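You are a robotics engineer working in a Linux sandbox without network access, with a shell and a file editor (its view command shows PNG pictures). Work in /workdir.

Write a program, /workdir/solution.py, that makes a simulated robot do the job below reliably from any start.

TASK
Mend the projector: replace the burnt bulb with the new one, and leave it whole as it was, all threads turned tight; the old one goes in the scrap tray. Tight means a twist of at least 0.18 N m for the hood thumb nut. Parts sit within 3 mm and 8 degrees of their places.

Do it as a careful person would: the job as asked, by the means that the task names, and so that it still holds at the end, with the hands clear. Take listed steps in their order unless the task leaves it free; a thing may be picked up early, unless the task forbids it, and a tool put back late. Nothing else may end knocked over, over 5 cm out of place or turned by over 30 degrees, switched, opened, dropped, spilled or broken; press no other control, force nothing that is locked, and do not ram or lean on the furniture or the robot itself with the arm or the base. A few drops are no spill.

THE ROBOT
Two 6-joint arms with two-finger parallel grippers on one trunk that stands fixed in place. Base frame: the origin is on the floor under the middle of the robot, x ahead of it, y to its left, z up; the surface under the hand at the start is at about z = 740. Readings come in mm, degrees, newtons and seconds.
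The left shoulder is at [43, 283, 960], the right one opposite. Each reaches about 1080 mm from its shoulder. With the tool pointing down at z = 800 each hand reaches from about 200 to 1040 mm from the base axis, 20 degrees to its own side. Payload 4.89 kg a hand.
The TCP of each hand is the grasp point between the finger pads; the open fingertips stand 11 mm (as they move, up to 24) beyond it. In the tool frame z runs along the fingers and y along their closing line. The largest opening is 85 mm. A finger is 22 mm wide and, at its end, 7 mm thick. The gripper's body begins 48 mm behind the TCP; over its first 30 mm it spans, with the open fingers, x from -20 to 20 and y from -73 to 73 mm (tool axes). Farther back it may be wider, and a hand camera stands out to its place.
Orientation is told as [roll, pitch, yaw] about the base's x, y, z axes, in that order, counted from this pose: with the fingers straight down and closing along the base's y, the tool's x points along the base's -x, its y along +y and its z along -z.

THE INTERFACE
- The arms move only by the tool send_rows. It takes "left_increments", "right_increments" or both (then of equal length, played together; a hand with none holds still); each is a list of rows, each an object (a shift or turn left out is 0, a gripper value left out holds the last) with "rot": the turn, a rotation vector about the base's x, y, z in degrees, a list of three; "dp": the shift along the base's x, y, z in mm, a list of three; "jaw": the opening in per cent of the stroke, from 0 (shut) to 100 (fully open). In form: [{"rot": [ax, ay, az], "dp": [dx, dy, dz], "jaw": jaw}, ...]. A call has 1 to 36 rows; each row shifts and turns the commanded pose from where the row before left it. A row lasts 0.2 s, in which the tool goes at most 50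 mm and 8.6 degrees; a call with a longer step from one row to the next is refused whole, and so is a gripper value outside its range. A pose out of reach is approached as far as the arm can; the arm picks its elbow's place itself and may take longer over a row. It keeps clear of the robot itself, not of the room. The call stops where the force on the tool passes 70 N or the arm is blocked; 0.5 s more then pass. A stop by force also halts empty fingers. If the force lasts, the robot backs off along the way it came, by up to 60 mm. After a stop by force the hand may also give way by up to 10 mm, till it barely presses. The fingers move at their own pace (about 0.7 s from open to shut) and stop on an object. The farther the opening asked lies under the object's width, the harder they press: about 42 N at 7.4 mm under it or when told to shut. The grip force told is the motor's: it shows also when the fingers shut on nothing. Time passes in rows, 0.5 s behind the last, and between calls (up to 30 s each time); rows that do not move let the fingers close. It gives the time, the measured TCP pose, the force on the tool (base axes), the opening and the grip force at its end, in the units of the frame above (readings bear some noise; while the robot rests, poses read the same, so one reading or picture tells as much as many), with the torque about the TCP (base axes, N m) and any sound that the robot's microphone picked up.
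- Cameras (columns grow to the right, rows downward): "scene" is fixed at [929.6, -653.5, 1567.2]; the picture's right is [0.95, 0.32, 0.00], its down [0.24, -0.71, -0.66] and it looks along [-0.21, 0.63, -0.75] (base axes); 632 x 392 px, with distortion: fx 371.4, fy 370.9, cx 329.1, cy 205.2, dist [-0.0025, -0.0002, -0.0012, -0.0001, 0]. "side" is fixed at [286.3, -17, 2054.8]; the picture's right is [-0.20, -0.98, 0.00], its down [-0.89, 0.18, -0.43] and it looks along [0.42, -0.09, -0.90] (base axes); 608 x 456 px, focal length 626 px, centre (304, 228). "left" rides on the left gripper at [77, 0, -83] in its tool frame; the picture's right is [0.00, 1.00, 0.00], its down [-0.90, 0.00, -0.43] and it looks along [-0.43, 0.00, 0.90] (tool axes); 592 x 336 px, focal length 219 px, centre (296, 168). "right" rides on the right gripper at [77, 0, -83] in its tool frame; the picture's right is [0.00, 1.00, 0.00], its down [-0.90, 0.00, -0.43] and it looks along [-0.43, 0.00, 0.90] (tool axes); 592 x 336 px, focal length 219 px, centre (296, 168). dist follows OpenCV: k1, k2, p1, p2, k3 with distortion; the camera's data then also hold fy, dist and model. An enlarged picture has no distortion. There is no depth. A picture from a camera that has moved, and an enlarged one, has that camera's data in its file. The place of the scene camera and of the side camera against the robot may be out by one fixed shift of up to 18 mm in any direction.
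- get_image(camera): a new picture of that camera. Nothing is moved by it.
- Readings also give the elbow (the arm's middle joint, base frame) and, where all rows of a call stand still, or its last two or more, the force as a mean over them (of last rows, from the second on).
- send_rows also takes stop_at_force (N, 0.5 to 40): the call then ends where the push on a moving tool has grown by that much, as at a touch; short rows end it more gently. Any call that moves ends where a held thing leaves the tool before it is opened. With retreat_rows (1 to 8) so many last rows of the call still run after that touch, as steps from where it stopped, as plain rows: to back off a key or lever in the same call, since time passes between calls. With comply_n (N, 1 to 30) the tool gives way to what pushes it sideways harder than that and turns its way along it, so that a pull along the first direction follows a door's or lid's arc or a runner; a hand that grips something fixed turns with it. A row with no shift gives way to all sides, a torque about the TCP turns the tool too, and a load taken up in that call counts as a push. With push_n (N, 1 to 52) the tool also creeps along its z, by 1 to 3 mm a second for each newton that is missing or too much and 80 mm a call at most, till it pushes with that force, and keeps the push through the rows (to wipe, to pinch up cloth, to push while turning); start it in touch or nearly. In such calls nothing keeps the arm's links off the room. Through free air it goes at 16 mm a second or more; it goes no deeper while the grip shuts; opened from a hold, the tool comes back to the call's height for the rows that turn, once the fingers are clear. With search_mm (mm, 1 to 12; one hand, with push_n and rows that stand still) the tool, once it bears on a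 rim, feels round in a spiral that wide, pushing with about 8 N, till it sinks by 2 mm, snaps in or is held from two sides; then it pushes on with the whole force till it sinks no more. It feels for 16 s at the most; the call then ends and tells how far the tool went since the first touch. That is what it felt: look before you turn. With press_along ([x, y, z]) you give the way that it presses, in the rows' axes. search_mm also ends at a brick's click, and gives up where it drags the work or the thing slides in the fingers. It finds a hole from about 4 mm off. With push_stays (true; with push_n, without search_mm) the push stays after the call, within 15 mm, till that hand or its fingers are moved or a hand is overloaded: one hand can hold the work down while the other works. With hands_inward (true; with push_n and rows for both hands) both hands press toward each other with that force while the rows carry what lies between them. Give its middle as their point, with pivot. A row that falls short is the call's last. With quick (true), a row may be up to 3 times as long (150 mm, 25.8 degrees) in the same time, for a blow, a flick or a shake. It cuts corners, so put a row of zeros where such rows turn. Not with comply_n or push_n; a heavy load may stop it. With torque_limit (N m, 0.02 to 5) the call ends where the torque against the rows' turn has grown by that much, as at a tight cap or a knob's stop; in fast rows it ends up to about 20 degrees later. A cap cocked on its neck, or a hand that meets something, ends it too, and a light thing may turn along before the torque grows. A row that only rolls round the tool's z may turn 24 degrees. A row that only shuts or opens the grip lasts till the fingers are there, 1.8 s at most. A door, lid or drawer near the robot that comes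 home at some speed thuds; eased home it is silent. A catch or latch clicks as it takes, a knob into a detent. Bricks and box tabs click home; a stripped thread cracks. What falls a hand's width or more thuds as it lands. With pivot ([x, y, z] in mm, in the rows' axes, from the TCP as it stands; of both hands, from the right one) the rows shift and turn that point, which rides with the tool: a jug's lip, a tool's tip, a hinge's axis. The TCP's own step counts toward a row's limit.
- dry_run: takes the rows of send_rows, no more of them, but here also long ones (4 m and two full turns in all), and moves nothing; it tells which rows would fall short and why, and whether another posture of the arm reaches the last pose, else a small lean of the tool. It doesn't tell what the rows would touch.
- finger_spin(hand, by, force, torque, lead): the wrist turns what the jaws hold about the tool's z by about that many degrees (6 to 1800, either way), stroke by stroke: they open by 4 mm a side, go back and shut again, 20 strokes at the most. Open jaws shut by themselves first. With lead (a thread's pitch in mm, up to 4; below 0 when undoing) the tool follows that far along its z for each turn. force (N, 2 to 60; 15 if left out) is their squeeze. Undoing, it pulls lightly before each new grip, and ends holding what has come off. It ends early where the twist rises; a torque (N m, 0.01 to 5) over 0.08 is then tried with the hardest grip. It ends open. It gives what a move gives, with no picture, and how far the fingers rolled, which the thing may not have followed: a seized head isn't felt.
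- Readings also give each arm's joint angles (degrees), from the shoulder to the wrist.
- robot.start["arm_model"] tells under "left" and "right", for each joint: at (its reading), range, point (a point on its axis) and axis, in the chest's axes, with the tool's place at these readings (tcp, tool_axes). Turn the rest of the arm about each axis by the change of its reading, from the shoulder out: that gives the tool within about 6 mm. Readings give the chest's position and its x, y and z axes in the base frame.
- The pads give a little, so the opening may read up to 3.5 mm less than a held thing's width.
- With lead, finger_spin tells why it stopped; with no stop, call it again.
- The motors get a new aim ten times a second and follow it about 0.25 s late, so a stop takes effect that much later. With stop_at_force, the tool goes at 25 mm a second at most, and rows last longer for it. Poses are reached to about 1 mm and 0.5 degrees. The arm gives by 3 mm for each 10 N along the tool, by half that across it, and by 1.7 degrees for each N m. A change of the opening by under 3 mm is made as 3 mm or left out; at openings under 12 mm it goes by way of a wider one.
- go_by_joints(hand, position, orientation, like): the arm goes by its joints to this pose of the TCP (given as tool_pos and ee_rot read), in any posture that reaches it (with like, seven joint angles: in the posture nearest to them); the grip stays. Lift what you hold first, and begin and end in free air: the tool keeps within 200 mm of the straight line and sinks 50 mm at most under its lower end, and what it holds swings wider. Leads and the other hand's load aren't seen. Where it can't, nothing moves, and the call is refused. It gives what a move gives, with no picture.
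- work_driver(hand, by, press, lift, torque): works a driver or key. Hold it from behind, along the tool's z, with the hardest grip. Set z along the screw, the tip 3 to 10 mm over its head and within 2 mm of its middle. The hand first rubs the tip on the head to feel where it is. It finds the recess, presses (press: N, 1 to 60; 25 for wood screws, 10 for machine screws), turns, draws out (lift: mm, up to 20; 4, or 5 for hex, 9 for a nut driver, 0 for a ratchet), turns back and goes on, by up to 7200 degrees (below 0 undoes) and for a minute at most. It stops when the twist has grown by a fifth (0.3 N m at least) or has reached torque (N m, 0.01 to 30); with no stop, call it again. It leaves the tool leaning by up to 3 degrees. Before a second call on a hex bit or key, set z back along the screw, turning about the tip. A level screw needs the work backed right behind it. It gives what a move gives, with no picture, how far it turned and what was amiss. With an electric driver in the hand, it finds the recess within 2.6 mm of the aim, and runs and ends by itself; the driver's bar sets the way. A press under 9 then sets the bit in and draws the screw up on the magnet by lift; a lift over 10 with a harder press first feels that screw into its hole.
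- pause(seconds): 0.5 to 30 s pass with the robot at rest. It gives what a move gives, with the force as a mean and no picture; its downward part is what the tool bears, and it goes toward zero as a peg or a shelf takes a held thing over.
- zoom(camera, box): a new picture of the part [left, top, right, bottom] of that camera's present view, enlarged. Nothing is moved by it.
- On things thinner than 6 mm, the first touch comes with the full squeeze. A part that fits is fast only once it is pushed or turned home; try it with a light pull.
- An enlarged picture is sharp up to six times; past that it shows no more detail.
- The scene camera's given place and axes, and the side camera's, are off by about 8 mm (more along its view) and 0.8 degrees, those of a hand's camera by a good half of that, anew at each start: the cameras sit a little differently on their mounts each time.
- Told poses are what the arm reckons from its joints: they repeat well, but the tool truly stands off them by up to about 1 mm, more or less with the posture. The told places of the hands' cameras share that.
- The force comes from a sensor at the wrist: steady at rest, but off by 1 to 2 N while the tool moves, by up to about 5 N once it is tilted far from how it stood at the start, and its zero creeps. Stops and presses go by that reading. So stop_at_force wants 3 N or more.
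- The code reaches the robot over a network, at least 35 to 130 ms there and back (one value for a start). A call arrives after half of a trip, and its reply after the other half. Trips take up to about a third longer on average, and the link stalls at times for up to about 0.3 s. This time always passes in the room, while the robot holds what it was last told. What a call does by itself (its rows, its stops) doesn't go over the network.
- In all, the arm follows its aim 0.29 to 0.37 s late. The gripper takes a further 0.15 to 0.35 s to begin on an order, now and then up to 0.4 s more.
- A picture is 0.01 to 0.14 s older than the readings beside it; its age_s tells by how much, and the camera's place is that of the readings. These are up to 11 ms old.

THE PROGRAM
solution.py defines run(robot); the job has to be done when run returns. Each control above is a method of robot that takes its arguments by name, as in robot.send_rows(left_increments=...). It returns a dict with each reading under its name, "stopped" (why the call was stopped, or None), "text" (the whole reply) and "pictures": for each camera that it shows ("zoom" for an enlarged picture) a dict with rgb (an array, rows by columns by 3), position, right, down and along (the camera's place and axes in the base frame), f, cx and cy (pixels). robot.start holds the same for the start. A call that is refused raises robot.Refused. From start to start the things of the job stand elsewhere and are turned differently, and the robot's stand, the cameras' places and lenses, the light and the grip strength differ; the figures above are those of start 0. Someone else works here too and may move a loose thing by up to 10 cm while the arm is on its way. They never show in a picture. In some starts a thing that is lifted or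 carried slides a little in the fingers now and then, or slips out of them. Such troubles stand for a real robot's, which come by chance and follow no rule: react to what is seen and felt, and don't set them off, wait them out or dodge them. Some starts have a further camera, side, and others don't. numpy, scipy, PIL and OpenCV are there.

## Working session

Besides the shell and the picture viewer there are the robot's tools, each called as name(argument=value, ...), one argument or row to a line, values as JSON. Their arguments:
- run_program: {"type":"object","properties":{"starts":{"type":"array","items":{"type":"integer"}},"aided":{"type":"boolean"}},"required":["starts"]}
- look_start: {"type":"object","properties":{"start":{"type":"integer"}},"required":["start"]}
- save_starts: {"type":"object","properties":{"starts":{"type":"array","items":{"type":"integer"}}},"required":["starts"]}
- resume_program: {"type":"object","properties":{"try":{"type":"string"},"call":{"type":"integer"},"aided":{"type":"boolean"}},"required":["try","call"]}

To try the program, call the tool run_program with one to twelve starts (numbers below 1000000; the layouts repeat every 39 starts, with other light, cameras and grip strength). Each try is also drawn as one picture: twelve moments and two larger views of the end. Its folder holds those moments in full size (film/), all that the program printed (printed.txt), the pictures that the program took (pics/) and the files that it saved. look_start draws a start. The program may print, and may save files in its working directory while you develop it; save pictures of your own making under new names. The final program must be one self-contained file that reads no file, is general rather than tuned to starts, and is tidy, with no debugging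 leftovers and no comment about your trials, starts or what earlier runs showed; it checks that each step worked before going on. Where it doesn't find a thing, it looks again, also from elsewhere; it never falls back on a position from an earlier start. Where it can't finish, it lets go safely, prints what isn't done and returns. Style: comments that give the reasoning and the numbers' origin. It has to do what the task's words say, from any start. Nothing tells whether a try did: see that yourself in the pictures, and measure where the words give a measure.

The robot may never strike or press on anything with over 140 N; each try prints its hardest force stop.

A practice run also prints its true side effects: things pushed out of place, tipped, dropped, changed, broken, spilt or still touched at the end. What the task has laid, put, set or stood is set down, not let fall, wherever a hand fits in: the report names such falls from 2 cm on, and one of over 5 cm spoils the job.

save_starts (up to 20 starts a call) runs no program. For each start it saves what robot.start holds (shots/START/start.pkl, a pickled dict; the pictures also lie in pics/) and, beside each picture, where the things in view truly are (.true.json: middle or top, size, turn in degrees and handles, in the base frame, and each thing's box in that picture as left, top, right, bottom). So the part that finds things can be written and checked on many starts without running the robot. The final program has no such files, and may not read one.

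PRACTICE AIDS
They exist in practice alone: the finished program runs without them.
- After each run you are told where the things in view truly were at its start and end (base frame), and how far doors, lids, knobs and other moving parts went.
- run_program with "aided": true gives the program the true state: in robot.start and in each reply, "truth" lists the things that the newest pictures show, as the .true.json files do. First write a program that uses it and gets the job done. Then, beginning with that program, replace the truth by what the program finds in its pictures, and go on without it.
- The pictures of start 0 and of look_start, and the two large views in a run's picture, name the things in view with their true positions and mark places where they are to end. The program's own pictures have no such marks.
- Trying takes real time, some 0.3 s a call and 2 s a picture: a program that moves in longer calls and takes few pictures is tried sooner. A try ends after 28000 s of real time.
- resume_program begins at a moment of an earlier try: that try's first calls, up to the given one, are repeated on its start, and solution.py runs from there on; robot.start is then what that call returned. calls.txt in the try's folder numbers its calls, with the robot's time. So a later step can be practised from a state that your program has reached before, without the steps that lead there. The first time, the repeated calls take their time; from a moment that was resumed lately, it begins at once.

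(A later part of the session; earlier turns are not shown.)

```bash
cd /workdir && cat dev/src/50_bench.py
```

```text
# ------------------------------------------------------------------------------
# The bench: where things are, how they are found, and how a hand gets about.
# ------------------------------------------------------------------------------

MARGIN = 14  # kept from everything on the way: rough poses and the arm's lag come to about 8 mm
CELL = 10  # of the map of the table
IDLE_HAND = Shape(0)
IDLE_HAND.solid((-120, -90, -310), (120, 90, 25))


class Bench:
    def __init__(self, robot):
        self.arms = [Arm(robot, "left"), Arm(robot, "right")]  # later the one nearer the projector is first
        self.table = 740.0  # as the task gives it; measured once the projector is found
        self.cells = grid(np.arange(200, 1400, CELL), np.arange(-1000, 1001, CELL), [self.table])
        self.bare = self.inland = None  # per cell: mm to anything but bare wood, and to the table's edge
        self.failures = []  # where the hands were at the setbacks since the last move that worked
        self.projector = Thing("projector", projector_shape(), STUD_TIP, spins=1)
        self.leaflet = Thing("leaflet", leaflet_shape(), 297, tilts=(LEAFLET_LEAN,), spins=1)
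        self.tray = Thing("scrap tray", tray_shape(), 26, spins=2)
        # Grips near the axis are for the work on the projector.  Slanting ones serve to stand a thing
        # up or lay it down; with them the fingertips stay 2 mm or more off the table either way.
        grips = grips_across(25.6, (0, 12, 8.7), (6, 12, 8), (20, 13, 7), (45, 15, 6), (90, 12, 9), (135, 5, 6),
                             (180, 12, 3))
        self.nuts = [Thing("thumb nut", nut_shape(), 18, 26, (0, 180, 90), grips=grips,
                           seat=(*stud, HOOD_PLATE), lift=24) for stud in STUDS]
        ways = (0, 104, 7), (7, 104, 6.5), (14, 104, 6), (45, 108, 7)
        grips = grips_across(36, *ways) + grips_across(33, *ways, side=90)
        self.hood = Thing("hood", hood_shape(), 115, 94, (0, 90), spins=2, grips=grips,
                          seat=HOOD_FOOT * Z, lift=STUD_TIP - HOOD_FOOT + 13)
        grips = grips_across(43.4, (0, 70, 12), (8, 70, 12), (16, 70, 12), (45, 55, 14), (60, 50, 14), (90, 45, 14),
                             (135, 25, 14), (180, 10, 12))
        self.chimney = Thing("chimney", chimney_shape(), 80, 43.4, (0, 90, 180), grips=grips, seat=DECK * Z, lift=80)
        grips = grips_across(25, (0, 48, 12), (8, 48, 12), (16, 48, 12), (30, 40, 3.5), (45, 38, 4.5), (60, 36, 6),
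                             (90, 34, 9.5), (120, 34, 6), (135, 34, 4.5)) + grips_along(68, 8)
        self.old_bulb, self.new_bulb = [
            Thing(name, bulb_shape(glass, cap), 68, 25, (90, 0), grips=grips, seat=DECK * Z, lift=24)
            for name, glass, cap in (("burnt bulb", "soot", "soot"), ("new bulb", "grey", "blue"))]
        self.parts = [self.old_bulb, self.new_bulb, self.chimney, self.hood, *self.nuts]
        self.things = [self.projector, self.leaflet, self.tray, *self.parts]

    def others(self, *but):
        return [(thing.shape, thing.pose) for thing in self.things if thing.pose is not None and thing not in but]

    def seat_of(self, part):
        return self.projector.pose @ part.seat

    def seated(self, part, height=13):
        """Whether the part is on its seat, or at most `height` over it."""
        if part.pose is None or part.seat is None or self.projector.pose is None:
            return False
        off = place(part.pose) - place(self.seat_of(part))
        return norm(off[:2]) < 4 and -3 < off[2] < height and tilt_of(part.pose) < 9

    def held(self, part):
        return any(arm.load is part for arm in self.arms)

    def aloft(self, part):
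        return put(part.pose, part.skin)[:, 2].min() > self.table + 8

    # -- getting about

    def room(self, points, *but):
        """Each point's distance from the table and from the things on it."""
        distances = [shape.distance(put(inv(pose), points)) for shape, pose in self.others(*but)]
        return np.min([points[..., 2] - self.table, *distances], 0)

    def clearance(self, arm, poses, gap, but=None, now=False):
        """The least room round the hand and its wrist housings; `now` heeds its load and the other hand."""
        balls = gripper_balls(gap)
        if now and arm.load:
            balls = np.vstack([balls, np.pad(put(inv(arm.hold), arm.load.skin), ((0, 0), (0, 1)))])
        points = np.concatenate([put(poses, balls[:, :3]), arm.posture(poses)[2]], -2)
        room = self.room(points, but, arm.load)
        for other in self.arms:
            if now and other is not arm:
                room = np.minimum(room, IDLE_HAND.distance(put(inv(other.aim), points)))
        return (room - np.r_[balls[:, 3], 62, 62]).min(-1)

    def route(self, arm, goal):
        """Corners of the lowest free way: up, across and down.  What slips then has least far to fall."""
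        ends = np.array([arm.aim, goal])
        tight = self.clearance(arm, ends, arm.gap, now=True)
        for rise in (0, 10, 20, 35, 50, 70, 90, 120, 150, 190, 240, 300):
            level = place(ends)[:, 2].max() + rise
            corners = [arm.aim, *[arm.drawn_in(shift((level - end[2, 3]) * Z) @ end) for end in ends], goal]
            poses = np.concatenate([arm.path(a, b, 12) for a, b in zip(corners, corners[1:])])
            # Where the way begins or ends in a tight place, it need only widen from there.
            need = (tight + 0.08 * norm(place(poses)[:, None, :2] - place(ends)[:, :2], axis=-1)).min(1)
            if (arm.spare(poses) > -2).all() and (self.clearance(arm, poses, arm.gap, now=True)
                                                  > need.clip(max=MARGIN) - 2).all():
                return corners[1:]
        raise Setback(f"the {arm.name} hand has no free way")

    def travel(self, arm, goal):
        for corner in self.route(arm, goal):
            if norm(place(corner) - place(arm.aim)) > 1 or norm(rotation_between(arm.aim, corner)) > 1:
                arm.move(corner, 30 if arm.load else 45)

    def park(self, arm):
        """Beside the work and above everything on the table."""
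        pose = shift((arm.base[0] + 330, arm.side * 560, self.table + 330)) @ DOWN
        if norm(place(pose) - place(arm.aim)) > 5:
            self.travel(arm, pose)

    def call_in(self, arm):
        """Only one hand is at work at a time."""
        for other in self.arms:
            if other is not arm:
                self.park(other)

    def awkwardness(self, arm, poses, gap, but=None, least=1.0):
        """A cost of each pose: leaning, rolled or stretched far, or near things; inf where it can't be had."""
        _, roll, _, spare = arm.posture(poses)
        lean = angle_between(axis_of(poses), -Z)
        cost = lean / 10 + abs(roll) / 90 + (25 - spare).clip(min=0) / 20
        for failed in self.failures:  # so that another way is tried next
            cost += 2 * ((norm(place(poses) - place(failed), axis=-1) < 110)
                         & (abs(poses - failed)[..., :3, :3].max((-1, -2)) < 0.22))
        good = (spare > 0) & (lean < 63)
        room = np.zeros(cost.shape)
        room[good] = self.clearance(arm, poses[good], gap, but) if good.any() else 0
        return np.where(good & (room > least), cost + (MARGIN - room).clip(min=0) / 5, np.inf)

    def vantage(self, arm, point, distance, wanted, but=None):
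        """Takes the hand to where it points at `point` from a distance and sees most of the wanted points."""
        self.call_in(arm)
        if not arm.load and arm.gap < 80 and self.clearance(arm, arm.aim, 85) > 3:
            arm.follow(gap=85, still=0)
        outward = turn(Z, bearing(point - arm.base))[:3, 1]
        lean, yaw, more = grid((0, 10, 20, 32, 45), np.arange(0, 360, 30), (0, 60)).T
        poses = shift(point) @ turn(outward, -lean) @ turn(Z, yaw) @ DOWN @ shift(-(distance + more[:, None]) * Z)
        eyes = place(poses @ arm.mount)[:, None]
        hidden = np.zeros((len(poses), len(wanted)), bool)
        for shape, pose in self.others(but, arm.load):
            hidden |= shape.hides(put(inv(pose), wanted), put(inv(pose), eyes))
        cost = (self.awkwardness(arm, poses, arm.gap, least=MARGIN) + 10 * hidden.mean(1) + more / 30
                + abs(arm.posture(poses)[1] - arm.posture(arm.aim)[1]) / 200)
        if np.isinf(cost.min()):
            raise Setback(f"the {arm.name} hand cannot get a view")
        self.travel(arm, poses[cost.argmin()])

    def arm_for(self, point):
        """The working arm, unless the point is over 850 mm from its base and the other is nearer."""
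        return min(self.arms, key=lambda arm: max(850, norm((arm.base - point)[:2])))

    # -- finding things

    def lookouts(self, yaws=(0,)):
        """Poses from which the hands' cameras take in the whole table between them."""
        return [(arm, shift((arm.base[0] + ahead, arm.side * 270, self.table + 410))
                 @ turn(Z, arm.side * (yaw - 1.5 * lean)) @ turn(Y, -lean) @ DOWN)
                for yaw in yaws for ahead, lean in ((620, 14), (390, 0)) for arm in self.arms]

    def map_table(self):
        """Sets each camera's colours by the table, and maps where the table is bare."""
        votes = np.zeros(len(self.cells))
        for index, (arm, pose) in enumerate(self.lookouts()):
            self.travel(arm, pose)
            view = arm.view()
            if index < len(self.arms):  # from the outer lookouts, the picture's upper half is nearly all table
                arm.white = (np.median(view.rgb[20:150, 150:-150], axis=(0, 1)) / WOOD).astype("f4")
            row, column, shown = view.pixels(self.cells)
            votes += shown * (colour_maps(view.rgb / arm.white)[0, row, column] - 0.45)
        bare = (votes > 0).astype(np.uint8).reshape(len(np.unique(self.cells[:, 0])), -1)
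        bare = cv2.morphologyEx(bare, cv2.MORPH_CLOSE, np.ones((3, 3)))  # over seams and knots
        bare = cv2.morphologyEx(bare, cv2.MORPH_OPEN, np.ones((7, 7)))  # without laths and rails
        count, labels, stats, _ = cv2.connectedComponentsWithStats(bare)
        if count < 2:
            raise Setback("the table was not found")
        bare = (labels == 1 + stats[1:, cv2.CC_STAT_AREA].argmax()).astype(np.uint8)
        top = np.ones_like(bare)
        for side in range(4):  # each edge of the table lies where most lines across it first meet wood
            wood = np.rot90(bare, side)
            np.rot90(top, side)[:int(np.median(wood.argmax(0)[wood.any(0)]))] = 0
        self.bare, self.inland = [CELL * cv2.distanceTransform(np.pad(mask, 1), cv2.DIST_L2, 5)[1:-1, 1:-1].ravel()
                                  for mask in (bare, top)]

    def calibrate(self, arm):
        """Calibrates a camera with bare wood behind the fingers, which lies some 150 mm ahead of the hand."""
        self.call_in(arm)
        near = abs(norm((self.cells - arm.base)[:, :2], axis=1) - 620) < 120
        spot = self.cells[np.argmax(near * self.bare.clip(max=200) - 0.05 * abs(self.cells[:, 1] - arm.base[1] / 2))]
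        for yaw in bearing(spot - arm.base) + np.array([0, 50, -50]):
            self.travel(arm, shift(spot) @ turn(Z, yaw) @ shift((-150, 0, 170)) @ DOWN)
            if arm.calibrate():
                return
        raise Setback(f"the {arm.name} camera does not make out its fingers")

    def sight(self, view, thing):
        if thing is self.projector and (self.hood.pose is None or self.seated(self.hood)):
            return Sight(view, closed_projector_shape(), self.others(thing, self.hood))
        # The chimney's glass hides nothing.
        return Sight(view, thing.shape, self.others(thing, *[self.chimney] * (thing.seat is None)))

    def inspect(self, arm, thing, reach=15, height=0, sure=0.0):
        """Looks for a thing close to where it is believed to be, and takes over the pose found."""
        sights = [self.sight(arm.view(put(thing.pose, thing.skin), reach + 3), thing)]
        pivot = shift(thing.centre()) @ turn(Z, bearing(axis_of(thing.pose)))
        yaw = 0 if thing.round and abs(tilt_of(thing.pose) - 90) > 70 else min(20, np.degrees(reach / thing.radius))
        found = locate(sights, thing.pose, pivot, (reach, reach, height, 0, 0, yaw))
        if found.edges < 0.6 and found.colours > 0.3 and thing in self.parts:  # it may lean on something, or sit askew
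            askew = locate(sights, thing.pose, pivot, (reach, reach, 8, 12 * (tilt_of(thing.pose) < 20), 12, yaw))
            found = askew if askew.edges > max(0.75, found.edges + 0.2) else found
        if found.edges < max(sure, 0.55) or found.colours < 0.35:
            return False
        thing.pose = found.pose
        return True

    def floors(self, points, but):
        """The height of whatever is uppermost at each point of the table."""
        floor = np.full(len(points), self.table)
        for shape, pose in self.others(but, self.leaflet):
            for middle, half, _ in shape.solids * bool(axis_of(pose)[2] > 0.99):
                over = (abs(put(inv(pose), points) - middle)[:, :2] < half[:2]).all(1)
                floor[over] = np.maximum(floor[over], pose[2, 3] + middle[2] + half[2])
        return floor

    def unexplained(self, view, thing):
        """The view with its colours marked down where known things account for them.

        A large thing may have the sought one lying on it, so it is marked down less than a small one.
        """
        weight, view = np.ones(view.covered.shape, "f4"), copy.copy(view)
        for other in self.things:
            for middle, half, _ in other.shape.solids * (other.pose is not None and other is not thing):
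                view.fill(weight, put(other.pose, middle + half * grid(*[(-1, 1)] * 3)), 0.2 if other.small else 0.6)
        view.colours = view.colours * weight
        return view

    def guesses(self, view, thing):
        """Likely (score, pose) of a thing in a view: lying anywhere in any way that it can, or on its seat."""
        sight, step = self.sight(self.unexplained(view, thing), thing), thing.shape.step
        within = np.arange(-CELL / 2, CELL / 2, CELL / max(1, round(CELL / step)))
        points = np.vstack(self.cells[self.inland > 0.3 * thing.radius][:, None] + grid(within, within, [0]))
        if thing.small:
            points[:, 2] = self.floors(points, thing)
        from_anything = cv2.distanceTransform((view.colours[0] > 0.5).astype(np.uint8), cv2.DIST_L2, 3)
        results = []
        for rest in thing.rests:
            middles = points + place(rest @ thing.middle)
            row, column, shown = view.pixels(middles)
            shown &= from_anything[row, column] * view.project(middles)[1] / view.focal < min(0.6 * thing.radius, 20)
            shown[shown] = sight.showing(middles[shown])[2] & (self.room(middles[shown], thing) > 6)
            turning = 0 if thing.round and abs(rest[2, 2]) > 0.9 else thing.shape.spacing()[5]
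            yaws = np.arange(0, 360, turning or 360)
            values = np.c_[np.repeat(points[shown], len(yaws), 0), np.tile(yaws, shown.sum())]
            if len(values):
                results += search([sight], lambda by: shift(by[:, :3]) @ turn(Z, by[:, 3]) @ rest,
                                  values, np.array([step, step, 0, turning]), 3)
        core = 0.8 * thing.shape.skin(5) + 0.2 * place(thing.middle)  # it can't lie inside something else
        results = [(score, pose) for score, pose in results if self.room(put(pose, core), thing).min() > 0]
        if thing.seat is not None and thing.last_seen is not None:
            results += search([self.sight(view, thing)], lambda by: shift(by) @ self.seat_of(thing),
                              grid([0], [0], range(0, 13, 3)), np.ones(3), 1)
        return results

    @staticmethod
    def likeliest(thing, guesses, count, apart):
        """The best few poses among guesses; against one speak distance from the loss, and having misled before."""
        def merit(guess):
            score, pose = guess
            misled = sum(abs(put(pose, thing.skin) - put(mistake, thing.skin)).mean(0).max() < 12
                         and angle_between(axis_of(pose), axis_of(mistake)) < 30 for mistake in thing.mistakes)
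            far = 0 if thing.last_seen is None else norm((place(pose) - thing.last_seen)[:2])
            return score - 0.25 * misled - far / 2500

        poses = []
        for guess in sorted(guesses, key=merit, reverse=True):
            if merit(guess) > 0.75 and all(norm(place((guess[1] - pose) @ thing.middle)) >= apart for pose in poses):
                poses.append(guess[1])
        return poses[:count]

    def spot(self, arm, view, thing, sure):
        """Looks for a thing all over a view, and makes sure of it in an enlarged picture."""
        guesses = self.guesses(view, thing)
        if len(thing.rests) > 1:  # which way up it lies shows only when enlarged
            guesses = [guess for pose in self.likeliest(thing, guesses, 3, thing.radius)
                       for guess in self.guesses(arm.view(put(pose, thing.skin), 0.6 * thing.radius), thing)]
        for thing.pose in self.likeliest(thing, guesses, 2, 0):
            if self.inspect(arm, thing, 2 * thing.shape.step, sure=sure):
                return
        thing.pose = None

    def seek(self, *things):
        """Finds the things whose place is not known: near where one was lost, then all over the table."""
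        stations = self.lookouts((0, 90, -90))
        if things[0].last_seen is not None:
            above = shift((*things[0].last_seen[:2], self.table + 300))
            arm = self.arm_for(things[0].last_seen)
            nearby = [(arm, arm.drawn_in(above @ turn(Z, yaw) @ DOWN)) for yaw in (0, 100, -100, 50, -50)]
            stations = nearby[:3] + stations + nearby[3:]
        for count, (arm, pose) in enumerate(stations):
            if all(thing.pose is not None for thing in things):
                return
            if abs(pose[1, 3]) < 260 or min(abs(other.aim[1, 3]) for other in self.arms) < 260:
                self.call_in(arm)
            self.travel(arm, pose)
            if not arm.load and arm.gap < 80:
                arm.follow(gap=85)
            view = arm.view()
            for thing in things:
                if thing.pose is None:  # at first only a very good likeness will do
                    self.spot(arm, view, thing, (0.8 if thing.small else 0.65) - 0.04 * count)
        missing = [thing.name for thing in things if thing.pose is None and thing is not self.leaflet]
        if missing:
            raise Setback("not found: " + ", ".join(missing))

    def lose(self, thing):
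        if thing.last_seen is None:
            thing.last_seen = thing.centre()
        thing.mistakes.append(thing.pose)
        thing.pose = None
        return Setback(f"the {thing.name} is not where it was")

    def gauge(self):
        """Fixes the projector's pose by its two studs, or the nuts on them; what sits on it goes along."""
        arm, body = self.arms[0], self.projector
        riders = [(part, inv(body.pose) @ part.pose) for part in self.parts if self.seated(part)]

        def carry_riders():
            for part, pose in riders:
                part.pose = body.pose @ pose

        def look_from_above():
            tips = put(body.pose, np.c_[STUDS, [STUD_TIP + 8] * 2])
            self.vantage(arm, tips.mean(0), 70, tips)

        look_from_above()
        if not self.inspect(arm, body):
            former, body.pose = body.pose, None
            for part, _ in riders:
                part.pose = None
            try:
                self.seek(body)
            finally:
                body.pose = former if body.pose is None else body.pose
                carry_riders()
            raise Setback("the projector is not where it was")
        carry_riders()
        ends = []
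        for nut in self.nuts:
            shape, pose = (nut.shape, nut.pose) if self.seated(nut) else (stud_shape(), self.seat_of(nut))
            sights = [Sight(arm.view(put(pose, shape.edges[:, :3]), 10), shape)]
            found = locate(sights, pose, shift(place(pose)), (5, 5, 0, 0, 0, 0))
            if found.edges < 0.5 or found.colours < 0.4:
                raise self.lose(nut) if self.seated(nut) else Setback("a stud was not made out")
            ends.append(place(found.pose)[:2])
        if abs(norm(ends[1] - ends[0]) - norm(STUDS[1] - STUDS[0])) > 1.5:
            raise Setback("the studs were not made out well")
        body.pose = (shift((*np.mean(ends, 0), self.table))
                     @ turn(Z, bearing(ends[1] - ends[0]) - bearing(STUDS[1] - STUDS[0])))
        carry_riders()

    def survey(self):
        self.map_table()
        for arm in self.arms:
            self.calibrate(arm)
        self.seek(self.projector, self.leaflet, self.tray)
        self.arms.sort(key=lambda arm: norm(arm.base - self.projector.centre()))
        for part in self.parts:
            part.pose = None if part is self.new_bulb else self.seat_of(part)
        self.seek(self.new_bulb)
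        # The hood's size in a close picture tells its height, and so the table's.
        self.vantage(self.arms[0], self.hood.centre() + 60 * Z, 70, np.array([nut.centre() + 10 * Z for nut in self.nuts]))
        if not self.inspect(self.arms[0], self.hood, height=16):
            raise Setback("the hood was not made out")
        rise = self.hood.pose[2, 3] - HOOD_FOOT - self.table
        self.table += rise
        self.cells[:, 2] = self.table
        for thing in self.things:
            if thing.pose is not None:
                thing.pose = self.seat_of(thing) if thing is self.hood else shift(rise * Z) @ thing.pose
        self.gauge()
```

```bash
cd /workdir && cat dev/src/60_hands.py
```

```text
# ------------------------------------------------------------------------------
# Taking a part up and setting it down.
# ------------------------------------------------------------------------------

HOVER = 20  # a part is carried this high over the table
TOUCH = 3.5  # N; the force reading is off by up to 2 N while the tool moves


class Hands(Bench):
    @staticmethod
    def standoff(part):
        """The step back along the fingers from which the camera sees the part above the fingertips."""
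        return shift(-(46 + 0.35 * part.radius) * Z)

    def grip_cost(self, arm, part, poses, grip, lift):
        """The cost of gripping a part in each of these poses, with the way there and the lift from there."""
        poses, gap, back = poses @ grip.tool, grip.width + PLAY, self.standoff(part)
        cost = self.awkwardness(arm, poses, gap, part) + abs(grip.width - part.grips[0].width) / 10
        for nearby in (poses @ back, poses @ shift(place(back) / 3), shift(lift * Z) @ poses):
            good = np.isfinite(cost)
            cost[good] += 0.2 * self.awkwardness(arm, nearby[good], gap, part) if good.any() else 0
        return cost

    def lift_for(self, part):
        return part.lift if self.seated(part) else HOVER

    def plan(self, part, targets, mounting=False):
        """The easiest (arm, grip, target) that brings the part to one of the targets in one go, or None.

        As the part looks the same at all its spins, each end of the move has its own choice of them.
        """
        options = [(arm, Grip(arm.hold, arm.grip.width)) for arm in self.arms if arm.load is part]
        if mounting or self.seated(part):
            options = options or [(self.arms[0], grip) for grip in part.grips if tilt_of(grip.tool @ DOWN) < 17]
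        targets, best, choice = np.vstack(targets[:, None] @ part.spins), np.inf, None
        for arm, grip in options or [(arm, grip) for arm in self.arms for grip in part.grips]:
            first = (np.zeros(1) if arm.load is part else
                     self.grip_cost(arm, part, part.pose @ part.spins, grip, self.lift_for(part)))
            # Seen end on, a part's tilt in the fingers can't be told.
            first += 3 * (abs(angle_between(place(grip.tool @ arm.mount) - place(part.middle), Z) - 90) > 70)
            if first.min() < best:
                total = first.min() + self.grip_cost(arm, part, targets, grip, part.lift if mounting else HOVER)
                if total.min() < best:
                    best, spin = total.min(), part.spins[first.argmin()]
                    choice = arm, Grip(spin @ grip.tool, grip.width), targets[total.argmin()] @ inv(spin)
        return choice

    def take(self, arm, part, grip):
        """Looks at the part, grips it, frees it and lifts it."""
        if arm.load is part:
            return
        arm.grip, back = grip, self.standoff(part)
        self.call_in(arm)
        self.travel(arm, part.pose @ grip.tool @ back)
        arm.follow(gap=grip.width + PLAY)
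        if not self.inspect(arm, part):
            raise self.lose(part)
        goal, centre = part.pose @ grip.tool, part.centre()
        if arm.spare(np.array([goal, goal @ back])).min() < -2 or self.clearance(arm, goal, arm.gap, part) < 0:
            raise Setback(f"the {part.name} needs another grip")
        arm.move(goal @ back, still=0)
        if arm.move(goal, 5, stop_at_force=5):
            arm.rise(1)
        # It may have been moved even now, so it is looked at once more between the open fingers.
        seen = self.inspect(arm, part, 4)
        if not seen or norm(part.centre() - centre) > 2.5 or norm(place(arm.pose) - place(goal)) > 3:
            arm.move(goal @ back, 15)
            if seen or self.inspect(arm, part):
                raise Setback(f"the {part.name} is not between the fingers")
            raise self.lose(part)
        lift = self.lift_for(part)
        top = arm.aim[2, 3] + lift
        self.free(arm, part)
        if arm.rise(top - arm.aim[2, 3], 5, stop_at_force=15):
            arm.rise(-lift, 3, stop_at_force=20)
            self.release(arm, part)
            raise Setback(f"the {part.name} is caught")
        self.measure_hold(arm)

    def free(self, arm, part):
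        """Takes hold of a part that lies between the open fingers."""
        self.shut(arm, part)
        arm.load, arm.hold = part, inv(part.pose) @ arm.pose

    def shut(self, arm, part):
        arm.follow(gap=arm.grip.width - SQUEEZE)
        if not -4 < arm.gap - arm.grip.width < 2.5:  # the pads give by up to 3.5 mm
            self.release(arm, part)
            raise Setback(f"the fingers did not close on the {part.name}")

    def release(self, arm, part):
        arm.load = None
        arm.follow(gap=arm.grip.width + PLAY)
        arm.move(arm.drawn_in(arm.aim @ self.standoff(part)), 12)

    def measure_hold(self, arm):
        """Sees how the part sits in the fingers: between flat pads it can slide, and tip about their line."""
        part = arm.load
        sights = [Sight(arm.view(put(part.pose, part.skin), 10), part.shape)]
        pads = arm.pose @ shift((fingertip(arm.gap) - 8) * Z)
        found = locate(sights, part.pose, pads, (6, 1.4, 9, 0, 0, 0))
        if found.edges < 0.7:
            tipped = locate(sights, part.pose, pads, (9, 1.4, 12, 1, 20, 1))
            found = tipped if tipped.edges > found.edges + 0.2 else found
        if found.edges > 0.5:
            part.pose, arm.hold = found.pose, inv(found.pose) @ arm.pose

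    def carry(self, arm, target, height):
        """Brings the held part over the target, and lines it up by how it then sits in the fingers."""
        self.travel(arm, shift(height * Z) @ target @ arm.hold)
        self.measure_hold(arm)
        poses = shift(np.outer((0, height), Z)) @ target @ arm.hold
        if arm.spare(poses).min() < -2:
            raise Setback(f"the {arm.load.name} has slid too far in the fingers")
        arm.move(poses[1])

    @staticmethod
    def lower(arm, target, slow):
        """Lowers the held part till it touches, gently over the last `slow` mm; gives its height over the target."""
        if (arm.load.pose[2, 3] < target[2, 3] + slow + 2
                or not arm.move(shift(slow * Z) @ target @ arm.hold, 4, stop_at_force=TOUCH + 1)):
            arm.move(shift(-5 * Z) @ target @ arm.hold, 1.2, stop_at_force=TOUCH)
        return arm.load.pose[2, 3] - target[2, 3]

    def set_down(self, arm, target, height=HOVER):
        part = arm.load
        self.carry(arm, target, height)
        if self.lower(arm, target, 8) > 7:
            arm.rise(height)
            raise Setback(f"the {part.name} came down on something")
        self.release(arm, part)
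        part.pose = target
        if not self.inspect(arm, part):
            raise self.lose(part)

    def free_spots(self, part, arms):
        """A few places on bare wood, clear of things and of the edge, that these arms reach well; nearest first."""
        good = (self.bare > 0.7 * part.radius + 20) & (self.inland > part.radius + 110)
        for arm in arms:
            good &= abs(norm((self.cells - arm.base)[:, :2], axis=1) - 610) < 170
        for shape, pose in self.others(part):
            good &= shape.distance(put(inv(pose), self.cells + 20 * Z)) > part.radius + 75
        spots = []
        for spot in self.cells[good][np.argsort(norm(self.cells[good] - part.centre(), axis=1))]:
            if len(spots) < 6 and all(norm(spot[:2] - other[:2]) > 70 for other in spots + part.stopovers):
                spots.append(spot)
        return spots

    def plan_aside(self, part, arms):
        """A plan to stand a part on the table for these arms, or to get it a step nearer to that.

        A grip at 45 degrees to the axis allows a quarter turn.  What cannot be stood up at once is laid
        with its top towards the working arm, from where it can be; or at least brought closer.
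        """
        spots = self.free_spots(part, arms)
        for rest in sorted(part.rests, key=tilt_of):
            spread = 30 if abs(rest[2, 2]) < 0.5 else 0 if part.round else 90
            for spot in spots:
                yaws = around(spread, 15) + bearing(self.arms[0].base - spot)
                choice = self.plan(part, shift(spot) @ turn(Z, yaws) @ rest)
                if choice:
                    return choice
        return None

    def set_aside(self, part, *also):
        """Gets a part ready for the working arm, and the arms `also`; or first clears away what hems it in."""
        neighbours = [other for other in self.parts if other is not part and not self.seated(other)
                      and other.pose is not None and norm(other.centre() - part.centre()) < other.radius + 80]
        for thing in [part] + neighbours * (not self.held(part)):
            choice = self.plan_aside(thing, {self.arms[0], *also})
            if choice:
                arm, grip, target = choice
                self.take(arm, thing, grip)
                if also or tilt_of(target) > 45:
                    thing.stopovers.append(place(target @ thing.middle)[:2])
                return self.set_down(arm, target)
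        if not self.held(part):
            self.lose(part)  # it may have been mistaken for something else
        raise Setback(f"no hand can get at the {part.name}")
```

```bash
cd /workdir && cat dev/src/70_job.py; cat dev/wrap.py dev/drop.py dev/build.sh
```

```text
# ------------------------------------------------------------------------------
# The repair.
# ------------------------------------------------------------------------------

PITCH, THREAD = 1.0, 7.0  # a nut rises 1 mm a turn and lies loose on its stud 7 mm over the hood
TIGHT = 0.27  # N m: half as much again as the 0.18 asked, and short of where the pads slip on the nut
PRESS = 52  # N: push fits go home under 45 N at most


class Repair(Hands):
    def __init__(self, robot):
        super().__init__(robot)
        self.finished = set()  # parts seen and felt to be where they are to end
        self.surveyed = self.done = False

    def lose(self, thing):
        self.finished.discard(thing)
        return super().lose(thing)

    # -- thumb nuts

    def room_to_spin(self, arm, nut, way):
        """How far the hand can turn about the nut, anticlockwise from above (way 1) or clockwise (-1)."""
        angles = way * np.arange(10, 330, 4)
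        poses = about(place(nut.pose), turn(Z, angles)) @ arm.aim
        good = (arm.spare(shift(3 * Z) @ poses) > 0) & (self.clearance(arm, poses, arm.grip.width + PLAY, nut) > -1)
        count = np.cumprod(good).sum()
        return angles[count - 1] if count else 0

    def fresh_grip(self, arm, nut, way):
        """Opens, centres on the nut, winds the wrist back and shuts; gives the open hand's force and twist."""
        yaw = bearing((arm.aim @ inv(arm.grip.tool))[:3, 0])
        arm.move(shift(place(nut.pose)) @ turn(Z, yaw) @ arm.grip.tool, gap=arm.grip.width + PLAY, still=0)
        arm.spin(place(nut.pose), self.room_to_spin(arm, nut, -way))
        unloaded = arm.force[2], arm.torque[2]
        self.shut(arm, nut)
        return unloaded

    def stroke(self, arm, nut, way, **options):
        """Turns the gripped nut as far as the wrist goes, following its thread; gives the turns made."""
        degrees, height = self.room_to_spin(arm, nut, way), self.height(nut)
        rise = np.clip(height + PITCH * degrees / 360, 0, THREAD) - height
        arm.spin(place(nut.pose), degrees, rise, **options)
        nut.pose = shift(rise * Z) @ nut.pose
        return max(abs(degrees), 30) / 360

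    def height(self, part):
        return part.pose[2, 3] - self.seat_of(part)[2, 3]

    def unscrew(self, arm, nut):
        turns = 0
        while turns < 2.5 * THREAD / PITCH:
            weight, _ = self.fresh_grip(arm, nut, 1)
            turns += self.stroke(arm, nut, 1, still=0)
            if self.height(nut) > THREAD - 2.5:
                # Pulled up by 3 mm, a nut that is still on its thread holds the hand back with 6 N or more.
                held = inv(shift(place(nut.pose)) @ turn(Z, bearing((arm.pose @ inv(arm.grip.tool))[:3, 0]))) @ arm.pose
                arm.rise(3)
                if arm.force[2] > weight - 3.5:
                    arm.load, arm.hold = nut, held
                    return
                arm.rise(-3, still=0)
        self.release(arm, nut)
        raise Setback("a thumb nut does not come off")

    def screw_on(self, arm, nut):
        """Runs the nut down its stud, on whose tip it has been set, and tightens it; True if it got tight."""
        arm.load, nut.pose = None, shift(THREAD * Z) @ self.seat_of(nut)
        turns, zero, twist = 0, 0.0, 0.0
        while turns < 1.8 * THREAD / PITCH:
            # A light push makes the thread catch in the first turn.
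            turns += self.stroke(arm, nut, -1, pace=11.5, torque_limit=0.2, **({"push_n": 4} if turns < 1 else {}))
            if "torque" in arm.stopped:
                break
            _, zero = self.fresh_grip(arm, nut, -1)
        else:
            return False
        # Only a reading at rest can be trusted, so the last of the turn is made in small steps.
        for _ in range(60):
            if not self.room_to_spin(arm, nut, -1):
                _, zero = self.fresh_grip(arm, nut, -1)
            arm.spin(place(nut.pose), -2)
            twist = max(twist, arm.torque[2] - zero)
            if twist > TIGHT:
                break
        print(f"A thumb nut is turned to {twist:.2f} N m.")
        return twist > 0.22  # the 0.18 asked, and the reading's noise

    # -- bulbs

    def pull_out(self, arm):
        """Pulls the held bulb out of the socket's catch, about 3 N harder with each step."""
        start, weight = arm.pose, arm.force[2]
        for _ in range(18):
            arm.rise(1.5)
            risen = arm.pose[2, 3] - start[2, 3]
            if "pop" in arm.heard or risen > 3 and arm.force[2] > weight - 3:
                return
            if risen > 4:
                break
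        arm.move(start, 3)
        self.release(arm, arm.load)
        raise Setback("the bulb does not come out")

    def press_home(self, arm):
        """Presses the held bulb down, about 4 N harder with each step; True once it is heard to snap in."""
        start, weight, snapped = arm.aim, arm.force[2], False
        while not snapped and arm.force[2] - weight < PRESS and start[2, 3] - arm.pose[2, 3] < 12:
            arm.rise(-2)
            snapped = "snap" in arm.heard or "click" in arm.heard
        arm.move(shift((arm.pose[2, 3] - start[2, 3] - 0.5) * Z) @ start, 3)
        return snapped

    def free(self, arm, part):
        seated = self.seated(part)
        if seated and part in self.nuts:
            return self.unscrew(arm, part)
        super().free(arm, part)
        if seated and part in (self.old_bulb, self.new_bulb):
            self.pull_out(arm)

    def look_at_tray(self, arm):
        self.vantage(arm, self.tray.centre(), 130, put(self.tray.pose, self.tray.shape.edges[::6, :3]), self.tray)
        if not self.inspect(arm, self.tray, 20):
            self.lose(self.tray)
            self.seek(self.tray)

    def in_tray(self):
        inside = put(inv(self.tray.pose) @ self.old_bulb.pose, self.old_bulb.skin)
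        return (abs(inside).max(0) < (65, 55, TRAY_FLOOR + 32)).all()

    def scrap(self, bulb):
        """Lays the burnt bulb in the tray, by way of the table where one grip or one arm won't do."""
        def plan():
            return self.plan(bulb, self.tray.pose @ shift(TRAY_FLOOR * Z) @ bulb.spins @ bulb.rests[0])

        if not self.in_tray():
            choice = plan()
            if not choice:
                return self.set_aside(bulb, self.arm_for(self.tray.centre()))
            arm, grip, _ = choice
            self.take(arm, bulb, grip)
            self.look_at_tray(arm)
            choice = plan()
            if not choice:
                raise Setback("the tray needs another grip")
            self.call_in(arm)
            self.set_down(arm, choice[2], 40)
            if not self.inspect(arm, self.tray):
                self.look_at_tray(arm)
        if self.in_tray():
            self.finished.add(bulb)

    # -- putting it together

    def insert(self, arm, target):
        """Lowers the held part onto its seat; where it lands on a rim instead, tries a little to each side."""
        part = arm.load
        for offset in [0 * X, 0 * X, *(1.6 * circle(4))]:
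            arm.move(shift(offset + self.height(part) * Z) @ target @ arm.hold)
            # Rims and stud tips stop a part 9 mm or more over its seat, a nut 12 mm.
            if self.lower(arm, shift(offset) @ target, 18) < (THREAD + 2.7 if part in self.nuts else 4):
                return
            arm.rise(6)
            self.measure_hold(arm)
        arm.rise(part.lift - self.height(part))
        raise Setback(f"the {part.name} does not go onto its seat")

    def check_seated(self, arm, part):
        """Looks at a part from where the hand is; the task allows it 3 mm and 8 degrees.

        The view is slanting, so a part that sits too high seems off to one side; only then is its height sought.
        """
        for height in (0, 14):
            part.pose = self.seat_of(part)
            seen = self.inspect(arm, part, 6, height)
            if seen and norm(place(part.pose) - place(self.seat_of(part))) < 2.6 and tilt_of(part.pose) < 6:
                return
        self.finished.discard(part)
        raise Setback(f"the {part.name} does not sit right") if seen else self.lose(part)

    def mount(self, part):
        def plan():
            return self.plan(part, self.seat_of(part)[None], mounting=True)

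        if self.held(part) or not plan():
            return self.set_aside(part)
        self.gauge()
        beneath = self.parts[self.parts.index(part) - 1]
        if beneath is not self.old_bulb:
            self.check_seated(self.arms[0], beneath)
        choice = plan()
        if not choice:
            raise Setback(f"the {part.name}'s seat is out of reach")
        arm, grip, target = choice
        self.take(arm, part, grip)
        self.carry(arm, target, part.lift)
        if part in self.nuts:  # wound back first, so that the first stroke is a long one
            back = self.room_to_spin(arm, part, 1)
            arm.spin(place(target), back)
            target = target @ turn(Z, back)
        self.insert(arm, target)
        fast = (self.screw_on(arm, part) if part in self.nuts
                else self.press_home(arm) if part is self.new_bulb else True)
        self.release(arm, part)
        self.check_seated(arm, part)
        if not fast:
            raise Setback(f"the {part.name} is not fast")
        self.finished.add(part)

    def last_look(self):
        """Sees that the hood, the nuts and the burnt bulb are still where they were put."""
        self.gauge()
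        self.check_seated(self.arms[0], self.hood)
        arm = self.arm_for(self.tray.centre())
        self.look_at_tray(arm)
        if not self.inspect(arm, self.old_bulb, 30) or not self.in_tray():
            raise self.lose(self.old_bulb)
        self.done = True

    def advance(self):
        """Makes the next move, chosen from where things now are, so that a mishap needs no plan of its own."""
        if not self.surveyed:
            self.survey()
            self.surveyed = True
        for thing in (self.tray, *self.parts):
            if thing.pose is None:
                self.seek(thing)
        part = next((part for part in self.parts if part not in self.finished), None)
        if part is None:
            return self.last_look()
        for other in reversed(self.parts):
            # What goes on after the part has to be off the projector, as long as the part has business there.
            in_the_way = (self.parts.index(other) > self.parts.index(part) and self.aloft(other)
                          and (part is not self.old_bulb or self.aloft(part))
                          and not (part in self.nuts and self.seated(other)))
            if in_the_way or other is not part and self.held(other):
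                self.finished.discard(other)
                return self.set_aside(other)
        return self.scrap(part) if part is self.old_bulb else self.mount(part)

    def work(self):
        for _ in range(50):  # about 15 moves when all goes well
            try:
                self.advance()
                self.failures = []
            except (Setback, self.arms[0].robot.Refused) as trouble:
                print(f"Setback: {trouble}.")
                self.failures += [arm.aim for arm in self.arms]
            if self.done or len(self.failures) >= 9 * len(self.arms):
                return

    def withdraw(self):
        """Puts down whatever is still held and takes both hands clear."""
        for arm in sorted(self.arms, key=lambda arm: abs(arm.aim[1, 3])):
            try:
                if arm.load:
                    self.set_aside(arm.load)
            except (Setback, arm.robot.Refused) as trouble:
                print(f"Setback: {trouble}.")
            try:
                if arm.load:
                    arm.rise(self.table - arm.aim[2, 3], 3, stop_at_force=TOUCH + 1)
                    self.release(arm, arm.load)
                self.park(arm)
            except (Setback, arm.robot.Refused) as trouble:
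                print(f"The {arm.name} hand stays where it is: {trouble}.")


def run(robot):
    repair = Repair(robot)
    repair.work()
    repair.withdraw()
    left = [part.name for part in repair.parts if part not in repair.finished]
    print("Not done, not in its final place: " + ", ".join(left) + "." if left else "The projector is mended.")

# ===================== DEV WRAPPER =====================
import sys,os,pickle,time,traceback,functools
_run=run
def run(robot):
    np.set_printoptions(precision=1,suppress=True,linewidth=200)
    out=sys.stdout; log=open('log.txt','w',buffering=1); S=dict(t=0,truth={},depth=0,n=0,calls=0,job=None); REC=[]; said=[]
    class Tee:
        def write(s,x):
            if x.strip(): log.write(f"## {S['t']:.0f} {x}\n"); said.append(f"{S['t']:.0f}:{x}")
        def flush(s): pass
    def L(*a): log.write(f"{S['t']:5.0f} "+' '*S['depth']+' '.join(map(str,a))+'\n')
    def P(T): return 'None' if T is None else f"{place(T)} tilt{angle_between(axis_of(T),Z):.0f} b{bearing(axis_of(T)) if abs(T[2,2])<.99 else bearing(T[:3,0]):.0f}"
    class R:
        start=robot.start; Refused=robot.Refused
        def __getattr__(s,n):
            def f(**k):
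                r=getattr(robot,n)(**k); S['calls']+=1
                S['t']=r.get('time',S['t'])
                if r.get('truth') is not None: S['truth']=r['truth']
                if n=='send_rows':
                    a=[x for x in k if x.endswith('increments')][0]; h=a.split('_')[0]; rows=k[a]; g=lambda x:np.array(r.get(h+'_'+x))
                    L('.',S['calls'],h[0],len(rows),{x:v for x,v in k.items() if x!=a} or '',g('tool_pos'),g('ee_rot'),'F',g('wrist_force'),'Tz',g('wrist_torque')[2],'g',g('finger_gap'),(r['stopped'] or '')[:75],r.get('heard') or '')
                return r
            return f
    NAMES={'thumb nut':'hood thumb nut','hood':'lamp hood','chimney':'lamp chimney','projector':'projector body'}
    def err(th):
        c=[t for t in S['truth'] if t['name']==NAMES.get(th.name,th.name) and 'centre' in t]
        if not c or th.name=='leaflet': return ''
        if th.pose is None: return 'true '+str([(t['centre'],t['tilt']) for t in c])
        m=th.centre() if th.name!='projector' else place(th.pose@shift((0,-62,69)))
        t=min(c,key=lambda t:norm(t['centre']-m)); return f"err {m-t['centre']} truetilt {t['tilt']}"
    def show(x):
        if isinstance(x,(Thing,Arm)): return x.name
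        if isinstance(x,np.ndarray): return P(x) if x.shape==(4,4) else str(x) if x.size<5 else '[]'
        if isinstance(x,Grip): return f'grip{tilt_of(x.tool@DOWN):.0f}w{x.width:.0f}'
        if isinstance(x,tuple): return '('+', '.join(map(show,x))+')'
        return f'{x:.2f}' if isinstance(x,float) else type(x).__name__ if isinstance(x,View) else str(x)
    def trace(cls,name,enter=True):
        f=getattr(cls,name)
        @functools.wraps(f)
        def g(self,*a,**k):
            S['job']=self if isinstance(self,Bench) else S['job']
            if enter: L('>',name,*map(show,a))
            S['depth']+=1; t0=time.process_time(); old=S.get('ctx'); S['ctx']=name
            th=[x for x in a if isinstance(x,Thing)] or [x.load for x in a if isinstance(x,Arm) and x.load]
            if th: S['thing']=th[0].name
            try: r=f(self,*a,**k)
            finally: S['depth']-=1; S['ctx']=old
            dt=time.process_time()-t0
            if name=='plan' and r: L('<plan',a[0].name,r[0].name,f'grip{angle_between(axis_of(r[1].tool),-Z):.0f} ->',P(r[2]),f'cpu{dt:.1f}')
            elif not enter: L('<',name,*[x.name for x in th[:1]],show(r),*([P(th[0].pose),err(th[0])] if th else []),f'cpu{dt:.1f}')
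            return r
        setattr(cls,name,g)
    for n in 'survey seek gauge take set_aside set_down mount scrap unscrew screw_on insert press_home pull_out park vantage withdraw rummage'.split():
        if hasattr(Repair,n): trace(Repair,n)
    for n in 'inspect spot measure_hold plan'.split(): trace(Repair,n,False)
    G=globals(); _loc=locate; _tm=true_mount; _vi=View.__init__
    def vi(self,picture,hand,mount,gap,white):
        _vi(self,picture,hand,mount,gap,white); self.no=S['calls']
        j=S['job']; REC.append(dict(no=self.no,jpg=cv2.imencode('.png',picture['rgb'])[1],pic={k:picture[k] for k in('f','cx','cy')},hand=hand,mount=mount,gap=gap,white=white,ctx=S.get('ctx'),thing=S.get('thing'),truth=S['truth'],poses=[t.pose for t in j.things],table=j.table,loc=[]))
    View.__init__=vi
    def loc(sights,pose,pivot,reach):
        f=_loc(sights,pose,pivot,reach); d=inv(pivot)@f.pose@inv(pose)@pivot
        L('locate',sights[0].view.no,np.array(reach,float),'->',np.r_[place(d),rotation_between(np.eye(4),d)],f'e{f.edges:.2f} c{f.colours:.2f}')
        [r for r in REC if r['no']==sights[0].view.no][-1]['loc'].append(dict(pose=pose,pivot=pivot,reach=reach,found=tuple(f),step=sights[0].shape.step))
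        return f
    def tm(v,t):
        m=_tm(v,t); L('mount',None if m is None else np.r_[place(inv(t)@m),rotation_between(np.eye(4),inv(t)@m)]); return m
    G['locate']=loc; G['true_mount']=tm
    sys.stdout=Tee()
    try:
        if 'hook' in G: hook(S,L)
        _run(R())
    except Exception:
        log.write(traceback.format_exc()); said.append(traceback.format_exc()[-700:])
    finally:
        sys.stdout=out; j=S['job']; pickle.dump(dict(rec=REC,bare=j.bare,inland=j.inland,poses=[t.pose for t in j.things],aims=[(a.name,a.aim) for a in j.arms],start={k:v for k,v in robot.start.items()}),open('data.pkl','wb')); log.close()
    print(' | '.join(said).replace('A thumb nut is turned to','T').replace('Setback: ','!').replace('The projector is mended.','OK')[-900:])
def hook(S,L):
    """my own test of the recovery: the fingers are opened at random moments of a carry"""
    f=Arm.follow; st={}
    def follow(self,poses=(),gap=None,still=2,**k):
        rng=st.setdefault('rng',np.random.default_rng(int(abs(self.pose[:3,3].sum()*1000))+SEED))
        if self.load and len(poses)>2 and st.get('n',0)<4:
            for i,p in enumerate(poses[:-1]):
                th=self.load; old=th.pose; th.pose=p@inv(self.hold); low=put(th.pose,th.skin)[:,2].min(); ok=low>752 and not S['job'].seated(th,16); th.pose=old
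                if ok and rng.random()<RATE.get(th.name,.03):
                    f(self,poses[:i+1],None,0,**k); st['n']=st.get('n',0)+1; print(f'DROP {th.name} {th.centre().round()}')
                    f(self,(),self.grip.width+3,0); f(self,(),self.grip.width-SQUEEZE); return f(self,poses[i+1:],None,still,**k)
        return f(self,poses,gap,still,**k)
    Arm.follow=follow
SEED=0
RATE={'thumb nut':.012,'hood':.012,'chimney':.02}
#!/bin/bash
cd /workdir; cat dev/src/[0-8]*.py > solution.py
[ "$1" = final ] || cat dev/wrap.py $1 >> solution.py
python3 -m py_compile solution.py && wc -l solution.py
```

```bash
cd /workdir && cat dev/lg; ls runs | grep 016; dev/lg runs/016_start45 1040 1330 | cut -c1-170 | head -120
```

```text
#!/bin/bash
# lg run t0 t1 [all]
awk -v a=$2 -v b=$3 '{t=$1; if(t=="##")t=$2; if(t+0>=a&&t+0<=b)print}' /workdir/runs/$1/log.txt | grep -v '> park' | if [ -n "$4" ]; then cat; else grep -v '^ *[0-9]* *\. '; fi | sed 's/  */ /g; s/\[ /[/g; s/ \]/]/g; s/the force on the tool changed.*/FORCE/; s/stopped in row/row/; s/ cpu0\.[0-9]//; s/-0\.\([] ]\)/0.\1/g' | cut -c1-170
016_start40
016_start41
016_start42
016_start43
016_start44
016_start45
016_start47
016_start48
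016_start51
016_start55
016_start57
016_start58awk: fatal: cannot open file `/workdir/runs/runs/016_start45/log.txt' for reading: No such file or directory
```

```bash
cd /workdir && dev/lg runs/016_start48 490 560 a | cut -c1-190 | head -70; cat dev/recs.py
```

```text
exec(open('/workdir/dev/lib.py').read())
class FakeRobot:
    class Refused(Exception): pass
    def __init__(s,start): s.start=start
def load_run(path):
    D=pickle.load(open(path+'/data.pkl','rb')); job=Repair(FakeRobot(D['start'])); job.bare=D['bare']; job.inland=D['inland']; return D,job
def view_of(r):
    rgb=cv2.imdecode(r['jpg'],1); return View(dict(r['pic'],rgb=rgb),r['hand'],r['mount'],r['gap'],r['white'])
def set_state(job,r):
    for t,p in zip(job.things,r['poses']): t.pose=p
    job.table=r['table']; job.cells[:,2]=r['table']
def thing_of(job,r,l):
    c=[t for t in job.things if t.shape.step==l['step']]
    if not c: return None
    n=[t for t in c if t.name==r['thing']] or c
    return min(n,key=lambda t:1e6 if t.pose is None else norm(place(t.pose)-place(l['pose'])))
def sight_of(job,r,l,v):
    t=thing_of(job,r,l)
    if t is None: return Sight(v,stud_shape())
    return Sight(v,t.shape) if r['ctx'] in('measure_grip','measure_hold','gauge') else job.sight(v,t)
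NAMES={'thumb nut':'hood thumb nut','hood':'lamp hood','chimney':'lamp chimney','projector':'projector body'}
def collect(runs,name,pred=lambda r,job:True):
    out=[]
    for p in runs:
        D,job=load_run(p)
        for r in D['rec']:
            if r['thing']==name and r['loc'] and r['ctx']!='gauge':
                set_state(job,r)
                if pred(r,job):
                    v=view_of(r); s=sight_of(job,r,r['loc'][0],v); out.append((p,r,s))
    return out
def tune(items,make,p0,steps,leeway=(2,2,.3,0,0,1),rounds=2):
    def sc(p):
        sh=make(**p); return np.mean([fit([Sight(s.view,sh,s.others)],pose,shift(place(pose)),leeway).edges for s,pose in items])
    p=dict(p0); best=sc(p); print('start',best)
    for k in range(rounds):
        for n,st in steps.items():
            vals=[p[n]+st*i/2**k for i in (-3,-2,-1,0,1,2,3)]; s=np.array([sc(dict(p,**{n:v})) for v in vals]); sm=np.convolve(np.pad(s,1,'edge'),[.25,.5,.25],'valid')
            p[n]=round(vals[sm.argmax()],2); print(n,p[n],s)
    return p
def sheet(ims,n=None,size=(510,290)):
    ims=[cv2.resize(im,size,interpolation=cv2.INTER_AREA) for im in ims]; n=n or (len(ims) if len(ims)<=3 else 2 if len(ims)==4 else 3)
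    while len(ims)%n: ims.append(0*ims[0])
    cv2.imwrite('/workdir/tmp/show.png',np.vstack([np.hstack(ims[i:i+n]) for i in range(0,len(ims),n)]))
def truth_of(r,th,near):
    c=[t for t in r['truth'] if t['name']==NAMES.get(th.name,th.name) and 'centre' in t]
    return min(c,key=lambda t:norm(t['centre']-near)) if c else Noneawk: fatal: cannot open file `/workdir/runs/runs/016_start48/log.txt' for reading: No such file or directory
```

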